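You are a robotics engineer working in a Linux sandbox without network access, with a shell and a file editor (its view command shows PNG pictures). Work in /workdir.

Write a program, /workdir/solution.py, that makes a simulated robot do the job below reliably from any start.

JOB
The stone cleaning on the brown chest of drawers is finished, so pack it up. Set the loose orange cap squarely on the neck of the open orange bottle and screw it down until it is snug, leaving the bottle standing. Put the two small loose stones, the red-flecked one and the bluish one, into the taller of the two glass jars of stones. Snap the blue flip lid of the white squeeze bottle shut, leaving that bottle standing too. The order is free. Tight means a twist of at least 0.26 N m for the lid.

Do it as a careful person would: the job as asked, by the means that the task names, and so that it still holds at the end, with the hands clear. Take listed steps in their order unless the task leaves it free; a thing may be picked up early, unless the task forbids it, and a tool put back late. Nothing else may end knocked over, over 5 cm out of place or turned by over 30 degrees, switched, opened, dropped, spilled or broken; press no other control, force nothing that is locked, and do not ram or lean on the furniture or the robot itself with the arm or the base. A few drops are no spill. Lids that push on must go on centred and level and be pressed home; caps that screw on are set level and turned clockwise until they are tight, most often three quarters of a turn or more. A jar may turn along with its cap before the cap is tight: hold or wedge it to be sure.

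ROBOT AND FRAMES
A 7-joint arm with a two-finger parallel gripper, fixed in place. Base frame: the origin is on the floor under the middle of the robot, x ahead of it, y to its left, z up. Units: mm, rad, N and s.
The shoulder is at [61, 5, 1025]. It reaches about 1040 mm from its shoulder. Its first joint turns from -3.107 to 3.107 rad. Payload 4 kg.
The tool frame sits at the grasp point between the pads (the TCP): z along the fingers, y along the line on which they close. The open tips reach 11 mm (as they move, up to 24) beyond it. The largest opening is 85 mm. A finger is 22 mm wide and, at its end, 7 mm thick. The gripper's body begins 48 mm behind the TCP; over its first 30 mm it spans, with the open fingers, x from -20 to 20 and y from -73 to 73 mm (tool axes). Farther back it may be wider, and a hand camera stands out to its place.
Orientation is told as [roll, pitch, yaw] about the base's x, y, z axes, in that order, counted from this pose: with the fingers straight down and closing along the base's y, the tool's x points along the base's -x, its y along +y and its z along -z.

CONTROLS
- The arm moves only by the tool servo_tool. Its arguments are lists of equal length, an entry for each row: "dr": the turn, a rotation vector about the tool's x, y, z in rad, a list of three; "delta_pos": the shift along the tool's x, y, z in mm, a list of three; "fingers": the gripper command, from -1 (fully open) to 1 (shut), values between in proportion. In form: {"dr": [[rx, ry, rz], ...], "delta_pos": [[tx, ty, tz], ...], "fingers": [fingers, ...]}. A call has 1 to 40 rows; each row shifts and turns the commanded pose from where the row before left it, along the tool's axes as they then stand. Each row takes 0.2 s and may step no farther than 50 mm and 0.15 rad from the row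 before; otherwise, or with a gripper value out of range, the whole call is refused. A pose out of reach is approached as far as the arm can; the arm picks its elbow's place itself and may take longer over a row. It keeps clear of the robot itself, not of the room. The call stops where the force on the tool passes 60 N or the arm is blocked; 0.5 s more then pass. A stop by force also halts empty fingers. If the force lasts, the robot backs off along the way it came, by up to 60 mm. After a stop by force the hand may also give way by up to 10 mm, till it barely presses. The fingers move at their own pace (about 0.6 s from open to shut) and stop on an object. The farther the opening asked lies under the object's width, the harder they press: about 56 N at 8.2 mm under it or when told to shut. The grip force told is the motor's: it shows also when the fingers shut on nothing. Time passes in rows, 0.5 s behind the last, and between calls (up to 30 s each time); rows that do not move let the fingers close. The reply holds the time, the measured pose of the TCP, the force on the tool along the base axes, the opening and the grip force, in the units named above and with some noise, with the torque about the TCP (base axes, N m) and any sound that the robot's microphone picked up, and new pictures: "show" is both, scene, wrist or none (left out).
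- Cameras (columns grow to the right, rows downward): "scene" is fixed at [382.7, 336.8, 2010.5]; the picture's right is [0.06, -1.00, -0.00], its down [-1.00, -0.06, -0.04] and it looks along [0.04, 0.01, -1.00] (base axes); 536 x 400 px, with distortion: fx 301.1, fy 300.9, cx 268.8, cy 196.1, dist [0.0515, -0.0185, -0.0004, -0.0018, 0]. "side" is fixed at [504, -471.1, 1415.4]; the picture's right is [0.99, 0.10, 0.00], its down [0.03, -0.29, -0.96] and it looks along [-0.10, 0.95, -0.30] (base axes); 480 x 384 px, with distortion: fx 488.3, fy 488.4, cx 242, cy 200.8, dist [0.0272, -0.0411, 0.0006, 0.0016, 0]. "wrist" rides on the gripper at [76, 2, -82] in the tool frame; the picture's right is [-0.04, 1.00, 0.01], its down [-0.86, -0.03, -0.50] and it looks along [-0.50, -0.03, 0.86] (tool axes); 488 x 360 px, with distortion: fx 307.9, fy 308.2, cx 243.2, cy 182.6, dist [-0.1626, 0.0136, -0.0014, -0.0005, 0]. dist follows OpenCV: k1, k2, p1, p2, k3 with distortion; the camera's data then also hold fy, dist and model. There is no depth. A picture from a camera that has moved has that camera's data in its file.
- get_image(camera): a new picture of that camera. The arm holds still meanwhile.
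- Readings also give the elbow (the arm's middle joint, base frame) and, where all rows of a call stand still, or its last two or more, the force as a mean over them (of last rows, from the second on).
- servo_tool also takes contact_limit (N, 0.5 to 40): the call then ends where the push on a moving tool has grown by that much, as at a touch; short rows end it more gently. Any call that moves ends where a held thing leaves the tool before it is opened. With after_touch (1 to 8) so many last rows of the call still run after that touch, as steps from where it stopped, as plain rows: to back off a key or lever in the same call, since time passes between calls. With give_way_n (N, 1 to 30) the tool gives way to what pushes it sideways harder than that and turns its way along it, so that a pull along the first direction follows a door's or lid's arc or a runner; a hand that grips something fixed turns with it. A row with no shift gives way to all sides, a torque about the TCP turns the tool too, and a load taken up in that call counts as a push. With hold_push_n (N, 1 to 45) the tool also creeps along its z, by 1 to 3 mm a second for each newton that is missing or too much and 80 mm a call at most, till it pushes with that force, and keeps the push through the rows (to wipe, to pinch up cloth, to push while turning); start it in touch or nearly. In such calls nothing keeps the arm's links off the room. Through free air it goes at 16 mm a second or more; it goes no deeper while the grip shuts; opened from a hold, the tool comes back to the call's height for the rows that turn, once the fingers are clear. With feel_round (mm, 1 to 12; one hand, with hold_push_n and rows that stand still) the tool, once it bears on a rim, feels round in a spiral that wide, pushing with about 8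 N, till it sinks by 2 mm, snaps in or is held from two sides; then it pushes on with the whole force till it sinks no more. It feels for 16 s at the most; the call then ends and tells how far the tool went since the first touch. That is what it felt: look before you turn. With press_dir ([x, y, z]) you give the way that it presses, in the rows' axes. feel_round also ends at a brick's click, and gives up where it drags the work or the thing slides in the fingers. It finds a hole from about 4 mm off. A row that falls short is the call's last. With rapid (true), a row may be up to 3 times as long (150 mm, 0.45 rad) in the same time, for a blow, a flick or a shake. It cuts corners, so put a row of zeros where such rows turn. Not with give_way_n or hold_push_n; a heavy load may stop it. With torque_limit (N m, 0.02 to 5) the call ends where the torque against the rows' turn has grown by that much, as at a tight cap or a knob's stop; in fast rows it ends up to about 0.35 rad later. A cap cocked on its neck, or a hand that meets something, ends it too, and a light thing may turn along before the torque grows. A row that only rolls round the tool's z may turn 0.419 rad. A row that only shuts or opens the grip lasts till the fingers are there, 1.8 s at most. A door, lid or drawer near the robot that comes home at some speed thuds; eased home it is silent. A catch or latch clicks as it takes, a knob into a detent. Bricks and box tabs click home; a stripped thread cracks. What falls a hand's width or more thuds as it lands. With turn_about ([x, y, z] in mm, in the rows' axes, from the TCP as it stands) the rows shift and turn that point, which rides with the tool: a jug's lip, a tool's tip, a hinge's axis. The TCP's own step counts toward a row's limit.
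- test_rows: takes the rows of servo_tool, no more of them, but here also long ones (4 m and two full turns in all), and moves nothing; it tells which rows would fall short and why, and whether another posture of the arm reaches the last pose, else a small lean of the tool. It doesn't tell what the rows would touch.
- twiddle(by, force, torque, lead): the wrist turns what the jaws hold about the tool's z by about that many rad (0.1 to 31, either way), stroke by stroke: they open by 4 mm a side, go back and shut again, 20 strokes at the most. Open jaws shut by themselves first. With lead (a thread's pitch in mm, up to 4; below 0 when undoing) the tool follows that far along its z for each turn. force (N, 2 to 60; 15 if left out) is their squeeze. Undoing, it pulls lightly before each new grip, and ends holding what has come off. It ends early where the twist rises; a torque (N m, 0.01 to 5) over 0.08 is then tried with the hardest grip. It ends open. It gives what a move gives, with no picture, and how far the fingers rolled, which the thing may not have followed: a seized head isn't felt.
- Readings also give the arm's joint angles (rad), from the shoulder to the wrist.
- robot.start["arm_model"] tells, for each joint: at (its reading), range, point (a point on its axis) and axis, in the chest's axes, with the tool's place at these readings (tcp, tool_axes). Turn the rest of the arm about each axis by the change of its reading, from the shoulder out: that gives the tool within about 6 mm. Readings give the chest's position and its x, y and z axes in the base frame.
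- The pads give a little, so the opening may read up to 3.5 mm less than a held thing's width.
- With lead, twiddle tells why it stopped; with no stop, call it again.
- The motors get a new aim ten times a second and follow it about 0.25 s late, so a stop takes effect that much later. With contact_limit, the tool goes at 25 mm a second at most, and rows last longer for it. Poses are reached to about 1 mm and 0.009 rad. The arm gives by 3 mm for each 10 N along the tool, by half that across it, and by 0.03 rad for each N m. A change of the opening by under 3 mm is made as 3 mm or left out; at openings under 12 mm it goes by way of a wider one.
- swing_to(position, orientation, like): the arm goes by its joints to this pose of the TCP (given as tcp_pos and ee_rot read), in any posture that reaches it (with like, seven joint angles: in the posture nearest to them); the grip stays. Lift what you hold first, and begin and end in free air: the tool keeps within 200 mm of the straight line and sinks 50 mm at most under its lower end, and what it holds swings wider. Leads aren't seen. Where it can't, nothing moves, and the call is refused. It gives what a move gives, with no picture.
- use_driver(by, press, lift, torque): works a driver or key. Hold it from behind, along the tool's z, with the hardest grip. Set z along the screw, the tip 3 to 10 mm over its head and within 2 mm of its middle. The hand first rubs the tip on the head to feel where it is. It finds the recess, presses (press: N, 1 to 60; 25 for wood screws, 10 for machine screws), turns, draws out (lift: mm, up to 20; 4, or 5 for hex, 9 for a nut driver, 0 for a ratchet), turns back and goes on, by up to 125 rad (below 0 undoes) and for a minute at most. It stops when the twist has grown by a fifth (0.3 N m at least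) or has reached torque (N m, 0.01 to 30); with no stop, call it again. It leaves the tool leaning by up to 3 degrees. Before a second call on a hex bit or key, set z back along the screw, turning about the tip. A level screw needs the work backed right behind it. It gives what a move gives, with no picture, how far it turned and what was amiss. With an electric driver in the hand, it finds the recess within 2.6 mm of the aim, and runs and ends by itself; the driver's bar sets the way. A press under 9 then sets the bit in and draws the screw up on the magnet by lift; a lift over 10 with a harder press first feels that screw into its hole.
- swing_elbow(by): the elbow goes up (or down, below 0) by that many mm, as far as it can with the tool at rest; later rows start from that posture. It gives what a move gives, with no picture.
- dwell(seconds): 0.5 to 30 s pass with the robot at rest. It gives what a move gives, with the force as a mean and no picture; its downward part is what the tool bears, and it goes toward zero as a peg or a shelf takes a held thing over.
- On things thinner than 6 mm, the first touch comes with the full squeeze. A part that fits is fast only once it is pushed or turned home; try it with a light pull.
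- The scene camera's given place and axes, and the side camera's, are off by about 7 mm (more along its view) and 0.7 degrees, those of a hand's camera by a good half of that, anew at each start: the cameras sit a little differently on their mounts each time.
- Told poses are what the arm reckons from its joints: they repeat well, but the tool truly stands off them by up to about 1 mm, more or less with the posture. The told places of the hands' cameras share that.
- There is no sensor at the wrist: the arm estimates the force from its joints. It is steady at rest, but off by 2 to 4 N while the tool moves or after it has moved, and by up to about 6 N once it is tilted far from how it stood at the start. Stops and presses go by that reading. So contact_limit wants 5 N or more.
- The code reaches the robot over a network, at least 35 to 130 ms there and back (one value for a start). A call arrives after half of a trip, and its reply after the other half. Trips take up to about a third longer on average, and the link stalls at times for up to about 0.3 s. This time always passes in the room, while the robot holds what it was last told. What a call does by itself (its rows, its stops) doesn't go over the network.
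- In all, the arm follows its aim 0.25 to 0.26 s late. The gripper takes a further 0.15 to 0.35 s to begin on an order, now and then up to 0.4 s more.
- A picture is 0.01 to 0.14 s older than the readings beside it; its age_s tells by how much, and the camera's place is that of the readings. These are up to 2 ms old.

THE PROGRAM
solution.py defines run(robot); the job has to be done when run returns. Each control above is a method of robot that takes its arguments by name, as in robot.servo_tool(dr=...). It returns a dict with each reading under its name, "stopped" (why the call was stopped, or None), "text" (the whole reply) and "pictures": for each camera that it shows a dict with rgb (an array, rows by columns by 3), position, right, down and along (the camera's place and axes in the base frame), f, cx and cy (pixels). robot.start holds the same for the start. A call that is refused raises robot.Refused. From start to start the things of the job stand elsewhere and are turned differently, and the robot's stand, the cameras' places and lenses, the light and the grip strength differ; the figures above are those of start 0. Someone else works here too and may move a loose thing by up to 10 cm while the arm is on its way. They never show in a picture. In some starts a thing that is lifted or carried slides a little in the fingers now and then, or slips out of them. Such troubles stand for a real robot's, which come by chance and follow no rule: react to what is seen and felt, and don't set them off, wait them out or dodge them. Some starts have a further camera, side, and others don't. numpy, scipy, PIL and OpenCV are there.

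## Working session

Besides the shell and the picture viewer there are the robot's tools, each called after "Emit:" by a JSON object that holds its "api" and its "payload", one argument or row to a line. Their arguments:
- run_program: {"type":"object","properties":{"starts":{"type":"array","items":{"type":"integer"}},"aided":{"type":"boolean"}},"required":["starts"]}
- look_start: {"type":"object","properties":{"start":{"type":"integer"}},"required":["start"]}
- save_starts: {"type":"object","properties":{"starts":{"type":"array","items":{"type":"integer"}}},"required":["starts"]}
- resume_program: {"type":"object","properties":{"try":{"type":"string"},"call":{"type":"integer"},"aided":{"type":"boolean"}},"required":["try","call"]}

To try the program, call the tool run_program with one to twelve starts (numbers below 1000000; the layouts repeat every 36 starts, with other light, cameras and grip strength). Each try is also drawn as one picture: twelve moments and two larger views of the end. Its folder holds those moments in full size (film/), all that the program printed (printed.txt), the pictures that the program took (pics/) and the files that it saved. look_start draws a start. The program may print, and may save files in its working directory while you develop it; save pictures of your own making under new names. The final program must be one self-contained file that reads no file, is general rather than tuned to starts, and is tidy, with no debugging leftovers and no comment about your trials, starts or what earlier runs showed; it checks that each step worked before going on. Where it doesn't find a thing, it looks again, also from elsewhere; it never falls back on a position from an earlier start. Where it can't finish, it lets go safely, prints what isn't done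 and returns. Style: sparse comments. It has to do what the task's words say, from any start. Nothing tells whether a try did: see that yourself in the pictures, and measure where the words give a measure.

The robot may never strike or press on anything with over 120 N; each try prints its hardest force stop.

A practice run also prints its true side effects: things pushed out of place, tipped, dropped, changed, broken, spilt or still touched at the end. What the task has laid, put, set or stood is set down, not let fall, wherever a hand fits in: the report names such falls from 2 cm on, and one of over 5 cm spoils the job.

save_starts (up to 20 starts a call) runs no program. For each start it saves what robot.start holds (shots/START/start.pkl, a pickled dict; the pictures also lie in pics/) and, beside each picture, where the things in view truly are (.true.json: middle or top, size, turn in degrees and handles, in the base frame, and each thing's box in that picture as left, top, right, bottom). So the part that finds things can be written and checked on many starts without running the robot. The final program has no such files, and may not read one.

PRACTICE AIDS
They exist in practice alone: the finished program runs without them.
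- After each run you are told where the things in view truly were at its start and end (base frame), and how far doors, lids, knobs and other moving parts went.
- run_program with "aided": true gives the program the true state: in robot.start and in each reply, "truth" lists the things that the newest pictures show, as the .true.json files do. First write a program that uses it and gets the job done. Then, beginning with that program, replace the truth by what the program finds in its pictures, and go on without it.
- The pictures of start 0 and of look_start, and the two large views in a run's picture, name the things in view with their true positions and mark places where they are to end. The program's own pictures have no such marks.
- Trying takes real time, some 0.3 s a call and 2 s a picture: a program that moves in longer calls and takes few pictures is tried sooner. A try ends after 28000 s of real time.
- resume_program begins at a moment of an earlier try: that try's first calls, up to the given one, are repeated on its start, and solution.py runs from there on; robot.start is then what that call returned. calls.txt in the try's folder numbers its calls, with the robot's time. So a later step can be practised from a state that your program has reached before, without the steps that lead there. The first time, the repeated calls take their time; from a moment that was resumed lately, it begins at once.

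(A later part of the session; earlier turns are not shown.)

```bash
cd /workdir && sed -n 1,620p solution.py
```

```text
"""Cap the orange bottle, put the two loose stones into the tall jar and snap the flip lid shut."""
import collections
import functools
import itertools

import cv2
import numpy as np
from scipy import ndimage, optimize
from scipy.spatial.transform import Rotation

UP = np.array([0.0, 0.0, 1.0])
DOWN = np.diag([-1.0, 1.0, -1.0])
OPEN = 85.0
MAST = np.array([-68.0, 177.0])  # the post on the robot's own base
TIGHT = 0.26  # N m
JAR_HEIGHTS = 4.13, 3.45  # of the tall and the short jar, in radii
BOARD_THICKNESS = 8.0
CAP_PITCHES = np.arange(-12, 17) * 0.05
BLIND_PITCH = 0.42  # beyond it, a held cap hides the bottle from the hand camera
RED_STONE, BLUE_STONE, CAP = "red-flecked stone", "bluish stone", "orange cap"
JAR, BOTTLE, LID = "tall jar", "orange bottle", "flip lid"


class Trouble(Exception):
    """A step did not work; it may be tried again."""


# ---------------------------------------------------------------- geometry

def norm(v):
    return np.linalg.norm(v, axis=-1)


def unit(v):
    v = np.asarray(v, float)
    return v / np.maximum(norm(v), 1e-9)[..., None]


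def rot(vector):
    return cv2.Rodrigues(np.asarray(vector, float))[0]


def rotvec(matrix):
    return Rotation.from_matrix(matrix).as_rotvec()


def wrap(angle):
    return (angle + np.pi) % (2 * np.pi) - np.pi


def heading(angle):
    return np.stack([np.cos(angle), np.sin(angle), np.zeros_like(angle)], -1)


def bearing(v):
    return np.arctan2(v[..., 1], v[..., 0])


def around(count):
    return np.arange(count) * 2 * np.pi / count


def combinations(*ranges):
    return np.stack(np.meshgrid(*ranges), -1).reshape(-1, len(ranges))


def near(points, place, radius):
    return norm(points[..., :2] - place[:2]) < radius


def at_height(point, z):
    return np.array([point[0], point[1], z], float)


def tool_axes(yaw, pitch=0.0, roll=0.0):
    """Fingers down, the hand camera towards `yaw`; a positive pitch swings the tips that way."""
    angles = np.stack(np.broadcast_arrays(yaw + np.pi, pitch + np.pi, roll), -1)
    return Rotation.from_euler("ZYX", angles).as_matrix()


def tip_reach(width):
    """How far the finger tips lie beyond the TCP at this opening."""
    return np.sqrt(57.5 ** 2 - (width / 2 - 5.7) ** 2) - 33.2


def finger_boxes(width):
    tip, y = tip_reach(width), width / 2
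    boxes = [((-11, 11), (y, y + 7.5), (tip - 38, tip)),
             ((-19.5, 19.5), (y, y + 16), (tip - 58, tip - 38)),
             ((-14, 14), (y, y + 31), (tip - 70, tip - 50)),
             ((-19.5, 19.5), (0.3 * y, y + 14), (-75, tip - 56)),
             ((-14, 14), (y, 52 + 0.5 * y), (-70, tip - 72)),
             ((-14, 14), (0, 62 + 0.25 * y), (-95, tip - 88))]
    return boxes + [(xs, (-ys[1], -ys[0]), zs) for xs, ys, zs in boxes]


def box_points(box, step):
    axes = [np.linspace(lo, hi, int(np.ceil((hi - lo) / step)) + 1) for lo, hi in box]
    grid = np.stack(np.meshgrid(*axes, indexing="ij"), -1)
    shell = np.ones(grid.shape[:3], bool)
    shell[1:-1, 1:-1, 1:-1] = False
    return grid[shell]


@functools.cache
def hand_points(width):
    """Points on the surface of the fingers, the hand's fittings and the wrist, in the tool frame."""
    fittings = [((62, 103), (-21, 21), (-112, -70)), ((40, 62), (-15, 15), (-122, -95)),
                ((-57, -38), (-21, 21), (-120, -76)), ((40, 82), (-46, 46), (-162, -133))]
    tube = [heading(around(14)) * (39 if z > -250 else 48) + UP * z for z in range(-85, -370, -25)]
    return np.vstack([box_points(b, 22) for b in finger_boxes(width) + fittings] + tube)


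class View:
    """A picture with its camera; the columns of `axes` are right, down and along."""

    def __init__(self, picture):
        self.rgb = np.ascontiguousarray(picture["rgb"], np.uint8)
        self.told_eye = np.array(picture["position"], float)
        self.told_axes = Rotation.from_matrix(
            np.column_stack([picture["right"], picture["down"], picture["along"]])).as_matrix()
        self.eye, self.axes = self.told_eye, self.told_axes
        self.focal = np.array([picture["f"], picture.get("fy", picture["f"])], float)
        self.centre = np.array([picture["cx"], picture["cy"]], float)
        self.dist = np.array(picture.get("dist", np.zeros(5)), float)
        self.size = np.array(self.rgb.shape[1::-1])
        self.usable = np.ones(self.rgb.shape[:2], bool)

    def correct(self, mount):
        self.eye = self.told_eye + self.told_axes @ mount[:3]
        self.axes = self.told_axes @ rot(mount[3:])

    def distort(self, x, y):
        k1, k2, p1, p2, k3 = self.dist
        r2 = np.minimum(x * x + y * y, 3.0)
        gain = 1 + r2 * (k1 + r2 * (k2 + r2 * k3))
        return (x * gain + 2 * p1 * x * y + p2 * (r2 + 2 * x * x),
                y * gain + 2 * p2 * x * y + p1 * (r2 + 2 * y * y))

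    def project(self, points):
        local = (np.asarray(points) - self.eye) @ self.axes
        depth = np.maximum(local[..., 2], 1e-3)
        x, y = local[..., 0] / depth, local[..., 1] / depth
        pixels = np.stack(self.distort(x, y), -1) * self.focal + self.centre
        return np.where((x * x + y * y < 1.9)[..., None], pixels, -1e3)

    def rays(self, pixels):
        """Directions of these pixels in the camera's own axes."""
        seen = (np.asarray(pixels, float) - self.centre) / self.focal
        flat = seen.copy()
        for _ in range(25):
            flat = np.clip(flat + seen - np.stack(self.distort(flat[..., 0], flat[..., 1]), -1), -2, 2)
        return unit(np.concatenate([flat, np.ones_like(flat[..., :1])], -1))

    def on_level(self, pixels, z):
        rays = self.rays(pixels) @ self.axes.T
        return self.eye + rays * ((z - self.eye[2]) / np.minimum(rays[..., 2:], -1e-3))

    def sample(self, image, points):
        """The image's values where these points show; 0 outside of it."""
        pixels = self.project(points).astype(np.float32)
        grid = pixels.reshape(-1, pixels.shape[-2] if pixels.ndim > 1 else 1, 2)
        values = cv2.remap(np.asarray(image, np.float32), grid, None, cv2.INTER_LINEAR)
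        return values.reshape(pixels.shape[:-1] + image.shape[2:])

    def sees(self, points):
        return self.sample(self.usable, points) > 0.99

    def cover(self, points):
        """Mask of the convex outline of these points."""
        mask = np.zeros(self.rgb.shape[:2], np.uint8)
        pixels = self.project(points)
        pixels = pixels[pixels[:, 0] > -999]
        if len(pixels):
            cv2.fillConvexPoly(mask, cv2.convexHull(np.round(pixels).astype(np.int32)), 1)
        return mask > 0

    def mask_fingers(self, position, axes, width):
        for box in finger_boxes(width):
            grown = [(lo - 5, hi + 5) for lo, hi in box]
            self.usable &= ~self.cover(position + box_points(grown, 10) @ axes.T)


# ---------------------------------------------------------------- the arm

class Arm:
    """Readings, the commanded pose, and a simple elbow-up model of the joints."""

    EASY = np.array([[-2.2, 0.05, -1, 0.3, -2.0, 0.3, -3.0], [1.5, 2.0, 1, 2.47, 2.0, 1.97, 3.0]])
    CRAMPED = np.array([[-2.2, -0.12, -1, 0.3, -2.0, 0.06, -3.0], [1.58, 2.0, 1, 2.515, 2.0, 1.97, 3.0]])

    def __init__(self, robot):
        self.robot = robot
        model = robot.start["arm_model"]
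        points = np.array(model["point"])
        self.shoulder = at_height(points[0], points[1][2]) + robot.start["chest position"]
        self.upper, self.fore = norm(points[3] - points[1]), norm(points[5] - points[3])
        self.hand = norm(np.array(model["tcp"]) - points[5])
        self.heard, self.limits = "", self.EASY
        self.read(robot.start)
        self.aim = self.pose
        self.opening = min(self.width, OPEN)
        camera = View(robot.start["pictures"]["wrist"])
        self.camera_at = (camera.eye - self.position) @ self.axes
        self.camera_axes = self.axes.T @ camera.axes

    def read(self, reply):
        self.reply = reply
        self.position = np.array(reply["tcp_pos"], float)
        self.axes = Rotation.from_euler("xyz", reply["ee_rot"]).as_matrix() @ DOWN
        self.pose = self.position, self.axes
        self.force = np.array(reply.get("mean force", reply["ft_force"]), float)
        self.moment = np.array(reply["moment"], float)
        self.width = float(reply["grip_width"])
        self.holding = self.width > 8 and reply["gripper_force"] > 5
        self.joints = np.array(reply["joint angles"], float)
        self.stopped = reply["stopped"]
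        self.fell_short = "out of reach" in reply["text"]
        self.heard += str(reply.get("heard") or "")

    def moment_about(self, point):
        return self.moment + np.cross(self.position - point, self.force) / 1000

    def posture(self, position, axes):
        """The joint angles for one pose or many."""
        wrist = position - self.hand * axes[..., 2] - self.shoulder
        a, b = self.upper, self.fore
        span = np.clip(norm(wrist), a - b + 1, a + b - 0.01)
        elbow = np.pi - np.arccos((a * a + b * b - span * span) / (2 * a * b))
        lift = np.arccos(unit(wrist)[..., 2]) - np.arccos((a * a + span * span - b * b) / (2 * a * span))
        out, slope = heading(bearing(wrist)), np.asarray(lift + elbow)[..., None]
        fore, side = out * np.sin(slope) + UP * np.cos(slope), np.cross(UP, out)
        m = np.stack([np.cross(side, fore), side, fore], -2) @ axes
        return np.stack([bearing(wrist), lift, 0 * lift, elbow, -np.arctan2(m[..., 1, 2], m[..., 0, 2]),
                         np.arccos(np.clip(m[..., 2, 2], -1, 1)), np.arctan2(m[..., 2, 1], m[..., 2, 0])], -1)

    def pose_of(self, q):
        upper = rot(UP * q[0]) @ rot([0, q[1], 0])
        fore = upper @ rot([0, q[3], 0])
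        axes = fore @ rot(-UP * q[4]) @ rot([0, q[5], 0]) @ rot(UP * (np.pi - q[6]))
        return self.shoulder + self.upper * upper[:, 2] + self.fore * fore[:, 2] + self.hand * axes[:, 2], axes

    def reaches(self, position, axes, spare=0.0, cramped=False):
        q, (low, high) = self.posture(position, axes), self.CRAMPED if cramped else self.limits
        return np.all((q > low + spare) & (q < high - spare), -1)

    def strain(self, position, axes):
        """How far the joints are out of their easy range."""
        q = self.posture(position, axes)
        return norm(q - np.clip(q, *self.EASY))

    def eased(self, position, axes):
        """This pose, with the tool leant just as far as it takes to reach it; or None."""
        leans = np.outer(np.arange(0, 1.2, 0.03), [1, -1]).reshape(-1, 1)
        leant = Rotation.from_rotvec(leans * unit(np.cross(position - self.shoulder, UP))).as_matrix() @ axes
        good = np.flatnonzero(self.reaches(position, leant))
        return (position, leant[good[0]]) if len(good) else None

    def move(self, poses, step=40.0, turn=0.14, opening=None, rest=0, **options):
        """Go through these poses in straight legs; tell whether the last one was reached."""
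        if opening is not None:
            self.opening = float(np.clip(opening, 0, OPEN))
        shifts, turns = [], []
        position, axes = self.aim
        for target, target_axes in poses:
            swing = rotvec(axes.T @ target_axes)
            count = int(np.ceil(max(norm(target - position) / step, norm(swing) / turn, 1e-6)))
            for i in range(count):
                shifts.append(((target - position) @ axes @ rot(swing * i / count) / count).tolist())
                turns.append((swing / count).tolist())
            position, axes = target, target_axes
        shifts += [[0.0] * 3] * rest
        turns += [[0.0] * 3] * rest
        for i in range(0, len(shifts), 40):
            fingers = [1 - 2 * self.opening / OPEN] * len(shifts[i:i + 40])
            self.read(self.robot.servo_tool(dr=turns[i:i + 40], delta_pos=shifts[i:i + 40],
                                            fingers=fingers, **options))
            if self.stopped or self.fell_short:
                self.aim = self.pose
                return False
        self.aim = position, axes
        return True

    def shift(self, offset, **options):
        return self.move([(self.aim[0] + offset, self.aim[1])], **options)

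    def grip(self, opening, rest=1):
        self.move([], opening=opening, rest=rest)

    def settle(self):
        """In free air: take the measured pose as the commanded one."""
        self.move([], rest=1)
        self.aim = self.pose

    def bear_down(self, force, sink=np.inf):
        """From a touch, push down with this force without drifting aside.

        It ends early at a click, where the hand has sunk by `sink`, or where the arm would count as blocked."""
        start, self.heard = self.position + 24 * self.axes[:, 2], ""
        for _ in range(24):
            lack = min(force - self.force[2], 2 * (31 + self.aim[0][2] - self.position[2]))
            drift = self.position + 24 * self.axes[:, 2] - start
            if abs(lack) < 2 or drift[2] < -sink:
                break
            if not self.shift(-at_height(drift, np.clip(0.45 * lack, -9, 4)), step=3) or "click" in self.heard:
                break

    def thrust(self, force):
        """The shift that raises the present push to this force; a stretched arm gives too much to keep it up."""
        return (self.aim[0] - self.position) * (force / max(self.force[2], force / 2.1) - 1)

    def swing(self, position, axes):
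        """Go by the joints into the elbow-up posture; tell whether the arm found a way."""
        try:
            self.read(self.robot.swing_to(position=position.tolist(), like=self.posture(position, axes).tolist(),
                                          orientation=Rotation.from_matrix(axes @ DOWN).as_euler("xyz").tolist()))
        except self.robot.Refused:
            return False
        self.aim = self.pose if self.stopped else (position, axes)
        return not self.stopped

    def camera_poses(self, eyes, target, yaws, nod):
        """The tool's poses that have the camera at `eyes` see `target` by `nod` above the picture's middle."""
        along = unit(target - eyes)
        right = unit(np.cross(along, heading(yaws)))
        axes = np.stack([right, np.cross(along, right), along], -1) @ rot([-nod, 0, 0]) @ self.camera_axes.T
        return eyes - axes @ self.camera_at, axes


# ---------------------------------------------------------------- the chest's top

def disc(radius):
    return cv2.getStructuringElement(cv2.MORPH_ELLIPSE, (2 * radius + 1,) * 2)


def morph(mask, operation, radius):
    return cv2.morphologyEx(mask.astype(np.uint8), operation, disc(radius)) > 0


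def largest(mask, weights=None, share=1.0):
    """The biggest patch of a mask, and any others that have this share of its size."""
    labels, count = ndimage.label(mask)
    if not count:
        return mask
    sizes = ndimage.sum(mask if weights is None else weights, labels, range(1, count + 1))
    return np.isin(labels, 1 + np.flatnonzero(sizes >= share * sizes.max()))


def log_colour(rgb, blur=0.7):
    """Per pixel: redness log(R/G), blueness log(B/G) and log brightness."""
    r, g, b = np.log(cv2.GaussianBlur(rgb.astype(np.float32), (0, 0), blur) + 6).transpose(2, 0, 1)
    return np.dstack([r - g, b - g, (r + g) / 2])


class Top:
    """The chest's top: a level rectangle whose second axis points to the wall behind it."""

    def __init__(self, points, z, shoulder):
        (x, y), size, angle = cv2.minAreaRect(points[:, :2].astype(np.float32))
        self.z = z
        self.centre = np.array([x, y, z])
        back = heading(np.radians(angle) + (np.pi / 2 if size[0] > size[1] else 0))
        self.back = back if back @ (self.centre - shoulder) > 0 else -back
        self.along = np.cross(self.back, UP)
        self.axes = np.column_stack([self.along, self.back, UP])
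        self.half = np.array([max(size), min(size)]) / 2

    def rise_to(self, z):
        self.z = self.centre[2] = z

    def point(self, local):
        return self.centre + np.asarray(local, float) @ self.axes.T

    def local(self, points):
        return (points - self.centre) @ self.axes

    def grid(self, step, margin=0.0):
        x, y = (np.arange(-half, half, s) for half, s in zip(self.half + margin, np.broadcast_to(step, 2)))
        return self.point(np.stack(np.meshgrid(x, y, [0.0], indexing="ij"), -1)[:, :, 0])

    def holds(self, points, margin=0.0):
        return np.all(np.abs(self.local(points)[..., :2]) < self.half - margin, -1)


def rough_top(scene, shoulder):
    """The big brown patch in the overhead picture, put at a common furniture height."""
    rows, columns = np.indices(scene.rgb.shape[:2])
    central = np.exp(-((columns - scene.centre[0]) ** 2 + (rows - scene.centre[1]) ** 2) / (2 * 130.0 ** 2))
    colour = log_colour(scene.rgb, 1.5)
    warmth = 3 * colour[..., 0] - colour[..., 1]
    wood = morph(warmth > 0.5 * np.percentile(warmth[central > 0.7], 80), cv2.MORPH_OPEN, 2)
    wood = ndimage.binary_fill_holes(morph(wood, cv2.MORPH_CLOSE, 3))
    wood = largest(morph(wood, cv2.MORPH_OPEN, 8), central, 0.25)
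    if wood.sum() < 3000:
        raise Trouble("the chest of drawers is not in view")
    z = 800.0
    return Top(scene.on_level(np.argwhere(wood)[::5, ::-1], z), z, shoulder)


class Room:
    """Distances to the robot's mast, to the two walls of the chest's corner and to whatever stands on it."""

    CELL = 4.0

    def __init__(self, top, heights, wall_gap=10.0):
        """`heights` gives, for points of the top, how high above them things reach."""
        self.top = top
        self.low = np.array([-top.half[0] - 220, -top.half[1] - 220, -30.0])
        high = np.array([top.half[0] + 40, top.half[1] + 40, 500.0])
        x, y, z = (np.arange(lo, hi, self.CELL) for lo, hi in zip(self.low, high))
        local = np.stack(np.meshgrid(x, y, [0.0], indexing="ij"), -1)[:, :, 0]
        grid = top.point(local)
        level = heights(grid)
        level = np.where(level > 0, level, -25.0)
        level[np.any(local[..., :2] > top.half + wall_gap, -1) | near(grid, MAST, 40)] = np.inf
        self.distance = np.empty(level.shape + z.shape, np.float32)
        layers = collections.deque(maxlen=30)
        for i, height in enumerate(z):
            free = (height > level).astype(np.uint8)
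            layers.appendleft(cv2.distanceTransform(free, cv2.DIST_L2, cv2.DIST_MASK_PRECISE) ** 2)
            squares = functools.reduce(np.minimum, (layer + depth ** 2 for depth, layer in enumerate(layers)))
            self.distance[..., i] = (np.sqrt(squares) - 0.5) * self.CELL

    def gaps(self, positions, axes, body):
        """The body's least distance from anything, for each of these poses."""
        turns = self.top.axes.T @ axes / self.CELL
        starts = (self.top.local(positions) - self.low) / self.CELL
        parts = ((turns[i:i + 500] @ body.T + starts[i:i + 500, :, None]).swapaxes(0, 1)
                 for i in range(0, max(len(starts), 1), 500))
        return np.concatenate([ndimage.map_coordinates(self.distance, cells, order=1, mode="nearest").min(1)
                               for cells in parts])

    def clearance(self, poses, body):
        return self.gaps(*map(np.array, zip(*poses)), body).min()


def ceiling(top, points):
    """How high anything on the chest may reach: the picture at the wall is taller than the rest."""
    return np.where(top.local(points)[..., 1] > top.half[1] - 110, 0.41, 0.35) * top.z * top.holds(points, -30)


# ---------------------------------------------------------------- the hand camera's true place

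class Calibration:
    """Finds how the hand camera really sits, from features that its pictures share."""

    SPREAD = np.array([3.5, 3.5, 6.0, 0.006, 0.006, 0.006])

    def __init__(self):
        self.mount = np.zeros(6)
        self.views, self.features, self.pairs = [], [], []
        self.sift = cv2.SIFT_create(900, contrastThreshold=0.012, edgeThreshold=8, enable_precise_upscale=True)

    def add(self, view):
        grey = cv2.cvtColor(view.rgb, cv2.COLOR_RGB2GRAY)
        keys, codes = self.sift.detectAndCompute(grey, morph(view.usable, cv2.MORPH_ERODE, 4).astype(np.uint8))
        if len(keys) < 10:
            return
        rays = view.rays([key.pt for key in keys])
        for other, (other_rays, other_codes) in zip(self.views, self.features):
            if norm(other.eye - view.eye) < 25:
                continue
            matches = np.array([(a.queryIdx, a.trainIdx) for a, b in cv2.BFMatcher().knnMatch(codes, other_codes, 2)
                                if a.distance < 0.8 * b.distance], int).reshape(-1, 2)
            a, b = rays[matches[:, 0]], other_rays[matches[:, 1]]
            good = np.abs(self.misses(view, other, a, b)) < 9
            if good.sum() >= 6:
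                self.pairs.append((view, other, a[good], b[good]))
        self.views.append(view)
        self.features.append((rays, codes))

    @staticmethod
    def misses(first, second, a, b):
        """By about how many pixels matched rays pass each other."""
        base = unit(second.eye - first.eye)
        a, b = np.cross(a @ first.axes.T, base), np.cross(b @ second.axes.T, base)
        return first.focal[0] * (np.cross(a, b) @ base) / np.sqrt(norm(a) ** 2 + norm(b) ** 2 + 1e-6)

    def solve(self):
        def residuals(scaled):
            for view in self.views:
                view.correct(scaled * self.SPREAD)
            parts = [(self.misses(*pair), min(1, 40 / len(pair[2]))) for pair in self.pairs]
            return np.concatenate([np.sign(e) * np.sqrt(w * np.log1p((e / soft) ** 2)) for e, w in parts] + [scaled])

        scaled = self.mount / self.SPREAD
        for soft in (2.0, 0.5):
            scaled = optimize.least_squares(residuals, scaled, ftol=1e-5, max_nfev=25).x
        self.mount = scaled * self.SPREAD
        for view in self.views:
            view.correct(self.mount)


def top_height(views, top):
    """The level at which the wood grain of all pictures falls into one."""
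    grains = []
    for view in views:
        colour = log_colour(view.rgb, 0.8)
        grain = colour[..., 2] - cv2.GaussianBlur(colour[..., 2], (0, 0), 3)
        grain /= np.sqrt(cv2.GaussianBlur(grain ** 2, (0, 0), 5)) + 0.005
        grains.append(grain * (view.usable & (colour[..., 0] > 0.12)))
    grid = top.grid((9.0, 2.5))

    def agreement(z):
        stack = np.array([view.sample(grain, grid + UP * (z - top.z)) for view, grain in zip(views, grains)])
        return np.sum(stack.sum(0) ** 2) - np.sum(stack ** 2)

    z = max(top.z + np.arange(-150, 150, 4.0), key=agreement)
    return max(z + np.arange(-4, 4, 0.25), key=agreement)


# ---------------------------------------------------------------- what stands on the chest

def classify(view, top):
    """Sort a picture's pixels by how their colour differs from the wood's."""
    colour = log_colour(view.rgb)
    grid = top.grid(6.0, -20)
    samples = view.sample(colour, grid)[view.sees(grid)]
    samples = samples[(samples[:, 0] > 0.15) & (samples[:, 1] < 0.03) & (samples[:, 1] > -0.55)]
    view.tint = colour - np.median(samples if len(samples) > 50 else colour.reshape(-1, 3), 0)
    red, blue, light = cv2.GaussianBlur(view.tint, (0, 0), 0.7).transpose(2, 0, 1)
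    view.pale = 0.82 * blue - 0.57 * red
    pink = 0.57 * blue + 0.82 * red
    odd = (view.pale < -0.13) | (view.pale > 0.21) | (pink > 0.06) | (pink < -0.06) & (view.rgb[..., 0] <= 240)
    wood = (~odd & view.usable).astype(np.float32)
    lighter, bluer = (c - cv2.blur(c * wood, (81, 81)) / (cv2.blur(wood, (81, 81)) + 1e-3) for c in (light, blue))
    odd |= lighter > 0.3
    view.bare = ~morph(morph(odd, cv2.MORPH_OPEN, 1), cv2.MORPH_CLOSE, 2) & view.usable
    view.orange = 0.5 * np.clip(light, 0, 0.5) - blue > 0.33
    view.warm = odd & (view.pale < 0.05) & (blue < 0.1)
    view.stony = (~view.bare | (bluer > 0.08)) & (view.tint[..., 1] > 0)
    view.blue = blue > 0.55
    view.grey = (view.pale > 0.24) & (np.abs(pink + 0.08) < 0.17) & ~view.blue
    whitish = (view.pale > np.where(odd, 0.06, 0.17)) & (view.pale < 0.52)
    view.plush = morph(whitish | (pink > 0.2) & (blue > 0.1) & (blue < 0.45), cv2.MORPH_CLOSE, 3)


def share(views, kind, points, weights=None):
    """Of the pictures that see each point, the share that show this kind of pixel there."""
    hits, seen = 0.0, 1e-6
    for view in views:
        values = view.sample(np.dstack([getattr(view, kind) * view.usable, view.usable]), points)
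        weight = 1.0 if weights is None else weights(view, points)
        hits, seen = hits + weight * values[..., 0], seen + weight * values[..., 1]
    return hits / (np.maximum(seen, min(3, len(views))) if weights is None else seen)


def steepness(view, points):
    return np.exp(-(norm((points - view.eye)[..., :2]) / (view.eye - points)[..., 2] / 0.45) ** 2) + 1e-3


def exact_top(views, top, shoulder):
    grid = top.grid(4.0, (150, 100))
    bare = share(views, "bare", grid)
    whole = largest(morph(morph(bare > 0.3, cv2.MORPH_OPEN, 4), cv2.MORPH_CLOSE, 6), share=0.3)
    return Top(grid[whole & morph(bare > 0.5, cv2.MORPH_OPEN, 4)], top.z, shoulder)


def peaks(score, grid, count, apart):
    """The best places of a map with their scores, this far from each other at least."""
    score, found = score.copy(), []
    for _ in range(count):
        best = np.unravel_index(np.argmax(score), score.shape)
        if score[best] <= 0:
            break
        found.append((grid[best], score[best]))
        score[near(grid, grid[best], apart)] = 0
    return found


def search(score, guess, spread, rounds=14, count=300):
    """Maximise a score that takes rows of parameters, by drawing ever closer round the best rows."""
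    random = np.random.default_rng(0)
    spread = np.asarray(spread, float)
    rows = guess + spread * random.uniform(-1, 1, (4 * count, len(spread)))
    for turn in range(rounds):
        scores = score(rows)
        best = rows[np.argsort(-scores)[:count // 12]]
        scatter = 0.6 * best.std(0) + 0.15 * spread * 0.65 ** turn
        rows = np.vstack([best, random.choice(best, count) + scatter * random.normal(size=(count, len(spread)))])
    return best[0], scores.max()


def ring_score(views, contrast, rows, gap, depth=0.0):
    """How well level circles (x, y, z, radius), or drums this deep under them, lie on an edge.

    `contrast` rates the step in tint from outside to inside."""
    spokes, total, seen = heading(around(40)), 0.0, 0.0
    for view in views:
        image = np.dstack([view.tint, view.usable])
        near_side = (view.eye - rows[:, :3]) @ spokes.T > rows[:, 3:]
        centres = rows[:, None, :3] - UP * depth * near_side[..., None]
        inner, outer = (view.sample(image, centres + spokes * (rows[:, 3, None, None] + side * gap))
                        for side in (-1, 1))
        usable = inner[..., 3] * outer[..., 3] > 0.99
        total, seen = total + (contrast(inner[..., :3] - outer[..., :3]) * usable).sum(1), seen + usable.sum(1)
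    return total / np.maximum(seen, 28 * min(len(views), 4))


def fit_ring(views, contrast, guess, spread, gaps=(2.5, 0.8), depth=0.0):
    for gap in gaps:
        guess, _ = search(lambda rows: ring_score(views, contrast, rows, gap, depth), guess, spread)
        spread = np.minimum(spread, gap)
    return guess, ring_score(views, contrast, guess[None], max(gap, 2.0), depth)[0]


def greyer(step):
    return np.tanh((0.82 * step[..., 1] - 0.57 * step[..., 0]) / 0.2)


def more_orange(step):
    return np.tanh((step[..., 2] - step[..., 1]) / 0.8)


def warmer(step):
    return np.tanh(step @ [1, -0.6, 0.6] / 0.2)


def hollow(step):
    return np.tanh((norm(step * [1, 0.6, 0.5]) - 0.7 * step[..., 2]) / 0.7)
```

Emit:
{"api": "run_program", "payload": {
  "starts": [297374,769156,64782,188623,137144,426566]
}}

```text
start 297374: the program ran to its end; ended at 497 s after 277 calls; force stops 0; side effects: none; picture: runs/049_start297374/film.png
truly, at the start (base frame, mm): cleaner bottle middle [562.0, 262.0, 858.0], turned -111.0 degrees; jasper stone middle [375.0, 260.0, 752.0], turned 127.0 degrees; tall jar middle [479.0, 423.0, 852.0], turned -88.0 degrees; sodalite stone middle [413.0, 306.0, 752.0], turned 121.0 degrees; cream cleanser flip lid middle [863.0, 330.0, 957.0], turned to 133.0 degrees (shut 0.0, open 150.0); wooden urn middle [279.0, 392.0, 833.0], turned -77.0 degrees; sock rabbit middle [290.0, 515.0, 853.0], turned 20.0 degrees; field stone middle [477.0, 424.0, 890.0], turned 34.0 degrees
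truly, at the end (base frame, mm): cleaner bottle middle [563.0, 260.0, 858.0], turned -112.0 degrees; jasper stone middle [468.0, 424.0, 915.0], turned 50.0 degrees; tall jar middle [479.0, 423.0, 852.0], turned -88.0 degrees; sodalite stone middle [506.0, 446.0, 752.0], turned -66.0 degrees; cream cleanser flip lid middle [828.0, 335.0, 948.0], turned to -0.0 degrees (shut 0.0, open 150.0); cream cleanser middle [828.0, 335.0, 843.0], turned -95.0 degrees; field stone middle [677.0, 351.0, 837.0], turned 105.0 degrees; lid middle [563.0, 260.0, 966.0], turned 14.0 degrees; field stone middle [675.0, 350.0, 811.0], turned -122.0 degrees; short jar middle [675.0, 351.0, 821.0], turned -144.0 degrees; field stone middle [673.0, 351.0, 785.0], turned 56.0 degrees; field stone middle [674.0, 353.0, 759.0], turned -117.0 degrees; baseball glove middle [1000.0, 370.0, 812.0], turned -96.0 degrees; model car middle [845.0, 482.0, 757.0], turned -96.0 degrees; mounted sketch middle [584.0, 540.0, 886.0], turned -13.0 degrees; field stone middle [477.0, 424.0, 890.0], turned 34.0 degrees
truly, parts that move: cream cleanser flip lid turns from 0 (shut) to 150 (open) degrees: 133 at the start, -0 to 133 on the way, -0 at the end; piano key c eight slides from 0 (shut) to 9 (open) mm: -0 at the start, -0 to -0 on the way, -0 at the end; corner chest top drawer slides from 0 (shut) to 280 (open) mm: 0 at the start, 0 to 0 on the way, 0 at the end; piano key b seven slides from 0 (shut) to 9 (open) mm: -0 at the start, -0 to -0 on the way, -0 at the end
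orange cap: done
red-flecked stone: done
bluish stone: done
flip lid: done

start 769156: the program ran to its end; ended at 466 s after 245 calls; force stops 0; side effects: none; picture: runs/049_start769156/film.png
truly, at the start (base frame, mm): cleaner bottle middle [599.0, -73.0, 955.0], turned 54.0 degrees; jasper stone middle [431.0, 11.0, 838.0], turned -86.0 degrees; tall jar middle [584.0, 134.0, 948.0], turned -115.0 degrees; sodalite stone middle [543.0, -27.0, 837.0], turned 76.0 degrees; cream cleanser flip lid middle [863.0, -207.0, 1066.0], turned to 122.9 degrees (shut 0.0, open 150.0)
truly, at the end (base frame, mm): cleaner bottle middle [597.0, -74.0, 955.0], turned 55.0 degrees; jasper stone middle [626.0, 153.0, 844.0], turned -82.0 degrees; tall jar middle [584.0, 134.0, 948.0], turned -115.0 degrees; sodalite stone middle [622.0, 109.0, 844.0], turned -119.0 degrees; cream cleanser flip lid middle [836.0, -182.0, 1054.0], turned to -0.0 degrees (shut 0.0, open 150.0); lid middle [597.0, -74.0, 1074.0], turned -9.0 degrees; cream cleanser middle [836.0, -182.0, 938.0], turned -133.0 degrees; field stone middle [808.0, -47.0, 932.0], turned 101.0 degrees; field stone middle [806.0, -47.0, 903.0], turned -126.0 degrees; short jar middle [805.0, -46.0, 915.0], turned -147.0 degrees; field stone middle [803.0, -47.0, 874.0], turned 53.0 degrees; field stone middle [805.0, -45.0, 845.0], turned -121.0 degrees; baseball glove middle [1012.0, -266.0, 906.0], turned -133.0 degrees; model car middle [949.0, -61.0, 839.0], turned -133.0 degrees; mounted sketch middle [790.0, 146.0, 970.0], turned -49.0 degrees; field stone middle [581.0, 137.0, 990.0], turned 7.0 degrees
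truly, parts that move: cream cleanser flip lid turns from 0 (shut) to 150 (open) degrees: 122.9 at the start, -0 to 122.9 on the way, -0 at the end; corner chest top drawer slides from 0 (shut) to 310 (open) mm: 0 at the start, 0 to 0 on the way, 0 at the end
orange cap: done
red-flecked stone: done
bluish stone: done
flip lid: done

start 64782: the program ran to its end; ended at 509 s after 281 calls; force stops 0; side effects: none; picture: runs/049_start64782/film.png
truly, at the start (base frame, mm): cleaner bottle middle [608.0, 340.0, 854.0], turned 0.0 degrees; jasper stone middle [370.0, 361.0, 748.0], turned -180.0 degrees; tall jar middle [452.0, 461.0, 848.0], turned -101.0 degrees; sodalite stone middle [499.0, 359.0, 748.0], turned -6.0 degrees; cream cleanser flip lid middle [845.0, 439.0, 948.0], turned to 115.5 degrees (shut 0.0, open 150.0)
truly, at the end (base frame, mm): cleaner bottle middle [610.0, 339.0, 854.0], turned -10.0 degrees; jasper stone middle [426.0, 492.0, 753.0], turned -159.0 degrees; tall jar middle [452.0, 461.0, 848.0], turned -101.0 degrees; sodalite stone middle [418.0, 441.0, 754.0], turned -65.0 degrees; cream cleanser flip lid middle [815.0, 438.0, 935.0], turned to -0.0 degrees (shut 0.0, open 150.0); lid middle [610.0, 339.0, 962.0], turned -7.0 degrees; cream cleanser middle [815.0, 438.0, 834.0], turned -89.0 degrees; field stone middle [653.0, 464.0, 833.0], turned 149.0 degrees; short jar middle [651.0, 463.0, 817.0], turned -100.0 degrees; baseball glove middle [982.0, 496.0, 814.0], turned -89.0 degrees; mounted sketch middle [582.0, 607.0, 881.0], turned 7.0 degrees; model car middle [811.0, 587.0, 749.0], turned -89.0 degrees; field stone middle [451.0, 463.0, 885.0], turned 20.0 degrees; field stone middle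 [454.0, 459.0, 859.0], turned 56.0 degrees; field stone middle [452.0, 464.0, 833.0], turned -31.0 degrees; field stone middle [451.0, 456.0, 807.0], turned -93.0 degrees
truly, parts that move: cream cleanser flip lid turns from 0 (shut) to 150 (open) degrees: 115.5 at the start, -0 to 115.5 on the way, -0 at the end; corner chest top drawer slides from 0 (shut) to 280 (open) mm: 0 at the start, 0 to 0 on the way, 0 at the end
orange cap: done
red-flecked stone: done
bluish stone: done
flip lid: done

start 188623: the program ran to its end; ended at 463 s after 236 calls; force stops 0; side effects: none; picture: runs/049_start188623/film.png
truly, at the start (base frame, mm): cleaner bottle middle [289.0, 414.0, 970.0], turned -171.0 degrees; jasper stone middle [360.0, 594.0, 852.0], turned 148.0 degrees; tall jar middle [437.0, 454.0, 964.0], turned -162.0 degrees; sodalite stone middle [302.0, 532.0, 852.0], turned -33.0 degrees; cream cleanser flip lid middle [402.0, 38.0, 1056.0], turned to 146.0 degrees (shut 0.0, open 150.0); cream cleanser middle [402.0, 77.0, 944.0], turned -180.0 degrees; field stone middle [445.0, 248.0, 947.0], turned 68.0 degrees; baseball glove middle [463.0, -110.0, 923.0], turned -180.0 degrees; field stone middle [444.0, 249.0, 918.0], turned -159.0 degrees; short jar middle [444.0, 251.0, 930.0], turned 180.0 degrees; field stone middle [442.0, 252.0, 889.0], turned 20.0 degrees; lid middle [299.0, 180.0, 854.0], turned 178.0 degrees
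truly, at the end (base frame, mm): cleaner bottle middle [290.0, 414.0, 970.0], turned -170.0 degrees; jasper stone middle [439.0, 449.0, 1031.0], turned 49.0 degrees; tall jar middle [438.0, 454.0, 964.0], turned -162.0 degrees; sodalite stone middle [465.0, 487.0, 859.0], turned 123.0 degrees; cream cleanser flip lid middle [402.0, 77.0, 1052.0], turned to -0.0 degrees (shut 0.0, open 150.0); cream cleanser middle [402.0, 77.0, 944.0], turned -180.0 degrees; field stone middle [445.0, 248.0, 947.0], turned 68.0 degrees; field stone middle [444.0, 249.0, 918.0], turned -159.0 degrees; short jar middle [444.0, 251.0, 930.0], turned 180.0 degrees; field stone middle [442.0, 252.0, 889.0], turned 20.0 degrees; baseball glove middle [463.0, -110.0, 923.0], turned -180.0 degrees; lid middle [290.0, 414.0, 1091.0], turned -111.0 degrees; field stone middle [444.0, 252.0, 860.0], turned -154.0 degrees; model car middle [569.0, 78.0, 854.0], turned -180.0 degrees; mounted sketch middle [584.0, 357.0, 998.0], turned -102.0 degrees; field stone middle [438.0, 456.0, 1006.0], turned -41.0 degrees
truly, parts that move: cream cleanser flip lid turns from 0 (shut) to 150 (open) degrees: 146 at the start, -0 to 146 on the way, -0 at the end; corner chest top drawer slides from 0 (shut) to 313 (open) mm: 0 at the start, 0 to 0 on the way, 0 at the end
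orange cap: done
red-flecked stone: done
bluish stone: done
flip lid: done

start 137144: the program ran to its end; ended at 512 s after 295 calls; force stops 0; side effects: none; picture: runs/049_start137144/film.png
truly, at the start (base frame, mm): cleaner bottle middle [161.0, 558.0, 879.0], turned 65.0 degrees; jasper stone middle [93.0, 443.0, 772.0], turned 142.0 degrees; tall jar middle [51.0, 607.0, 873.0], turned -32.0 degrees; sodalite stone middle [22.0, 459.0, 771.0], turned -145.0 degrees; cream cleanser flip lid middle [373.0, 813.0, 966.0], turned to 117.2 degrees (shut 0.0, open 150.0); field stone middle [50.0, 606.0, 911.0], turned 89.0 degrees; field stone middle [55.0, 608.0, 885.0], turned 125.0 degrees; field stone middle [49.0, 608.0, 858.0], turned 38.0 degrees
truly, at the end (base frame, mm): cleaner bottle middle [156.0, 551.0, 879.0], turned 63.0 degrees; jasper stone middle [27.0, 574.0, 775.0], turned -24.0 degrees; tall jar middle [51.0, 607.0, 873.0], turned -32.0 degrees; sodalite stone middle [42.0, 596.0, 934.0], turned 53.0 degrees; cream cleanser flip lid middle [349.0, 793.0, 955.0], turned to -0.0 degrees (shut 0.0, open 150.0); cream cleanser middle [350.0, 794.0, 856.0], turned -51.0 degrees; field stone middle [193.0, 705.0, 858.0], turned -110.0 degrees; lid middle [156.0, 551.0, 989.0], turned 67.0 degrees; field stone middle [195.0, 704.0, 832.0], turned 23.0 degrees; short jar middle [195.0, 703.0, 842.0], turned 2.0 degrees; field stone middle [197.0, 702.0, 805.0], turned -158.0 degrees; baseball glove middle [447.0, 944.0, 834.0], turned -51.0 degrees; field stone middle [195.0, 702.0, 779.0], turned 28.0 degrees; mounted sketch middle [72.0, 778.0, 904.0], turned 42.0 degrees; model car middle [253.0, 911.0,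 772.0], turned -51.0 degrees; field stone middle [48.0, 608.0, 911.0], turned 89.0 degrees
truly, parts that move: cream cleanser flip lid turns from 0 (shut) to 150 (open) degrees: 117.2 at the start, -0 to 117.2 on the way, -0 at the end; corner chest top drawer slides from 0 (shut) to 285 (open) mm: 0 at the start, 0 to 0 on the way, 0 at the end
orange cap: done
red-flecked stone: done
bluish stone: done
flip lid: done

start 426566: the program ran to its end; ended at 540 s after 269 calls; force stops 0; side effects: none; picture: runs/049_start426566/film.png
truly, at the start (base frame, mm): cleaner bottle middle [533.0, 107.0, 987.0], turned -146.0 degrees; jasper stone middle [708.0, 152.0, 865.0], turned 38.0 degrees; tall jar middle [703.0, 55.0, 980.0], turned 143.0 degrees; sodalite stone middle [607.0, 188.0, 865.0], turned -70.0 degrees; cream cleanser flip lid middle [380.0, -248.0, 1088.0], turned to 119.1 degrees (shut 0.0, open 150.0); lid middle [433.0, -6.0, 867.0], turned 137.0 degrees; cream cleanser middle [402.0, -222.0, 962.0], turned 139.0 degrees; field stone middle [530.0, -173.0, 963.0], turned 57.0 degrees; field stone middle [529.0, -172.0, 933.0], turned -170.0 degrees; short jar middle [529.0, -171.0, 945.0], turned 169.0 degrees; field stone middle [527.0, -169.0, 903.0], turned 9.0 degrees; field stone middle [529.0, -169.0, 873.0], turned -165.0 degrees; field stone middle [706.0, 56.0, 1023.0], turned -95.0 degrees; field stone middle [699.0, 54.0, 993.0], turned -60.0 degrees; field stone middle [706.0, 53.0, 963.0], turned -147.0 degrees; field stone middle [698.0, 58.0, 933.0], turned 152.0 degrees
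truly, at the end (base frame, mm): cleaner bottle middle [528.0, 108.0, 987.0], turned -145.0 degrees; jasper stone middle [685.0, 15.0, 870.0], turned -14.0 degrees; tall jar middle [703.0, 55.0, 980.0], turned 143.0 degrees; sodalite stone middle [725.0, 13.0, 870.0], turned 33.0 degrees; cream cleanser flip lid middle [403.0, -221.0, 1075.0], turned to -0.0 degrees (shut 0.0, open 150.0); cream cleanser middle [402.0, -222.0, 962.0], turned 139.0 degrees; field stone middle [530.0, -173.0, 963.0], turned 57.0 degrees; field stone middle [529.0, -172.0, 933.0], turned -170.0 degrees; short jar middle [529.0, -171.0, 945.0], turned 169.0 degrees; field stone middle [527.0, -169.0, 903.0], turned 9.0 degrees; baseball glove middle [323.0, -408.0, 936.0], turned 139.0 degrees; lid middle [528.0, 108.0, 1110.0], turned -114.0 degrees; field stone middle [529.0, -169.0, 873.0], turned -165.0 degrees; model car middle [532.0, -334.0, 867.0], turned 139.0 degrees; mounted sketch middle [739.0, -159.0, 1012.0], turned -137.0 degrees; field stone middle [706.0, 57.0, 1023.0], turned -96.0 degrees
truly, parts that move: cream cleanser flip lid turns from 0 (shut) to 150 (open) degrees: 119.1 at the start, -0 to 119.1 on the way, -0 at the end; corner chest top drawer slides from 0 (shut) to 321 (open) mm: 0 at the start, 0 to 0 on the way, 0 at the end
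orange cap: done
red-flecked stone: done
bluish stone: done
flip lid: done
```

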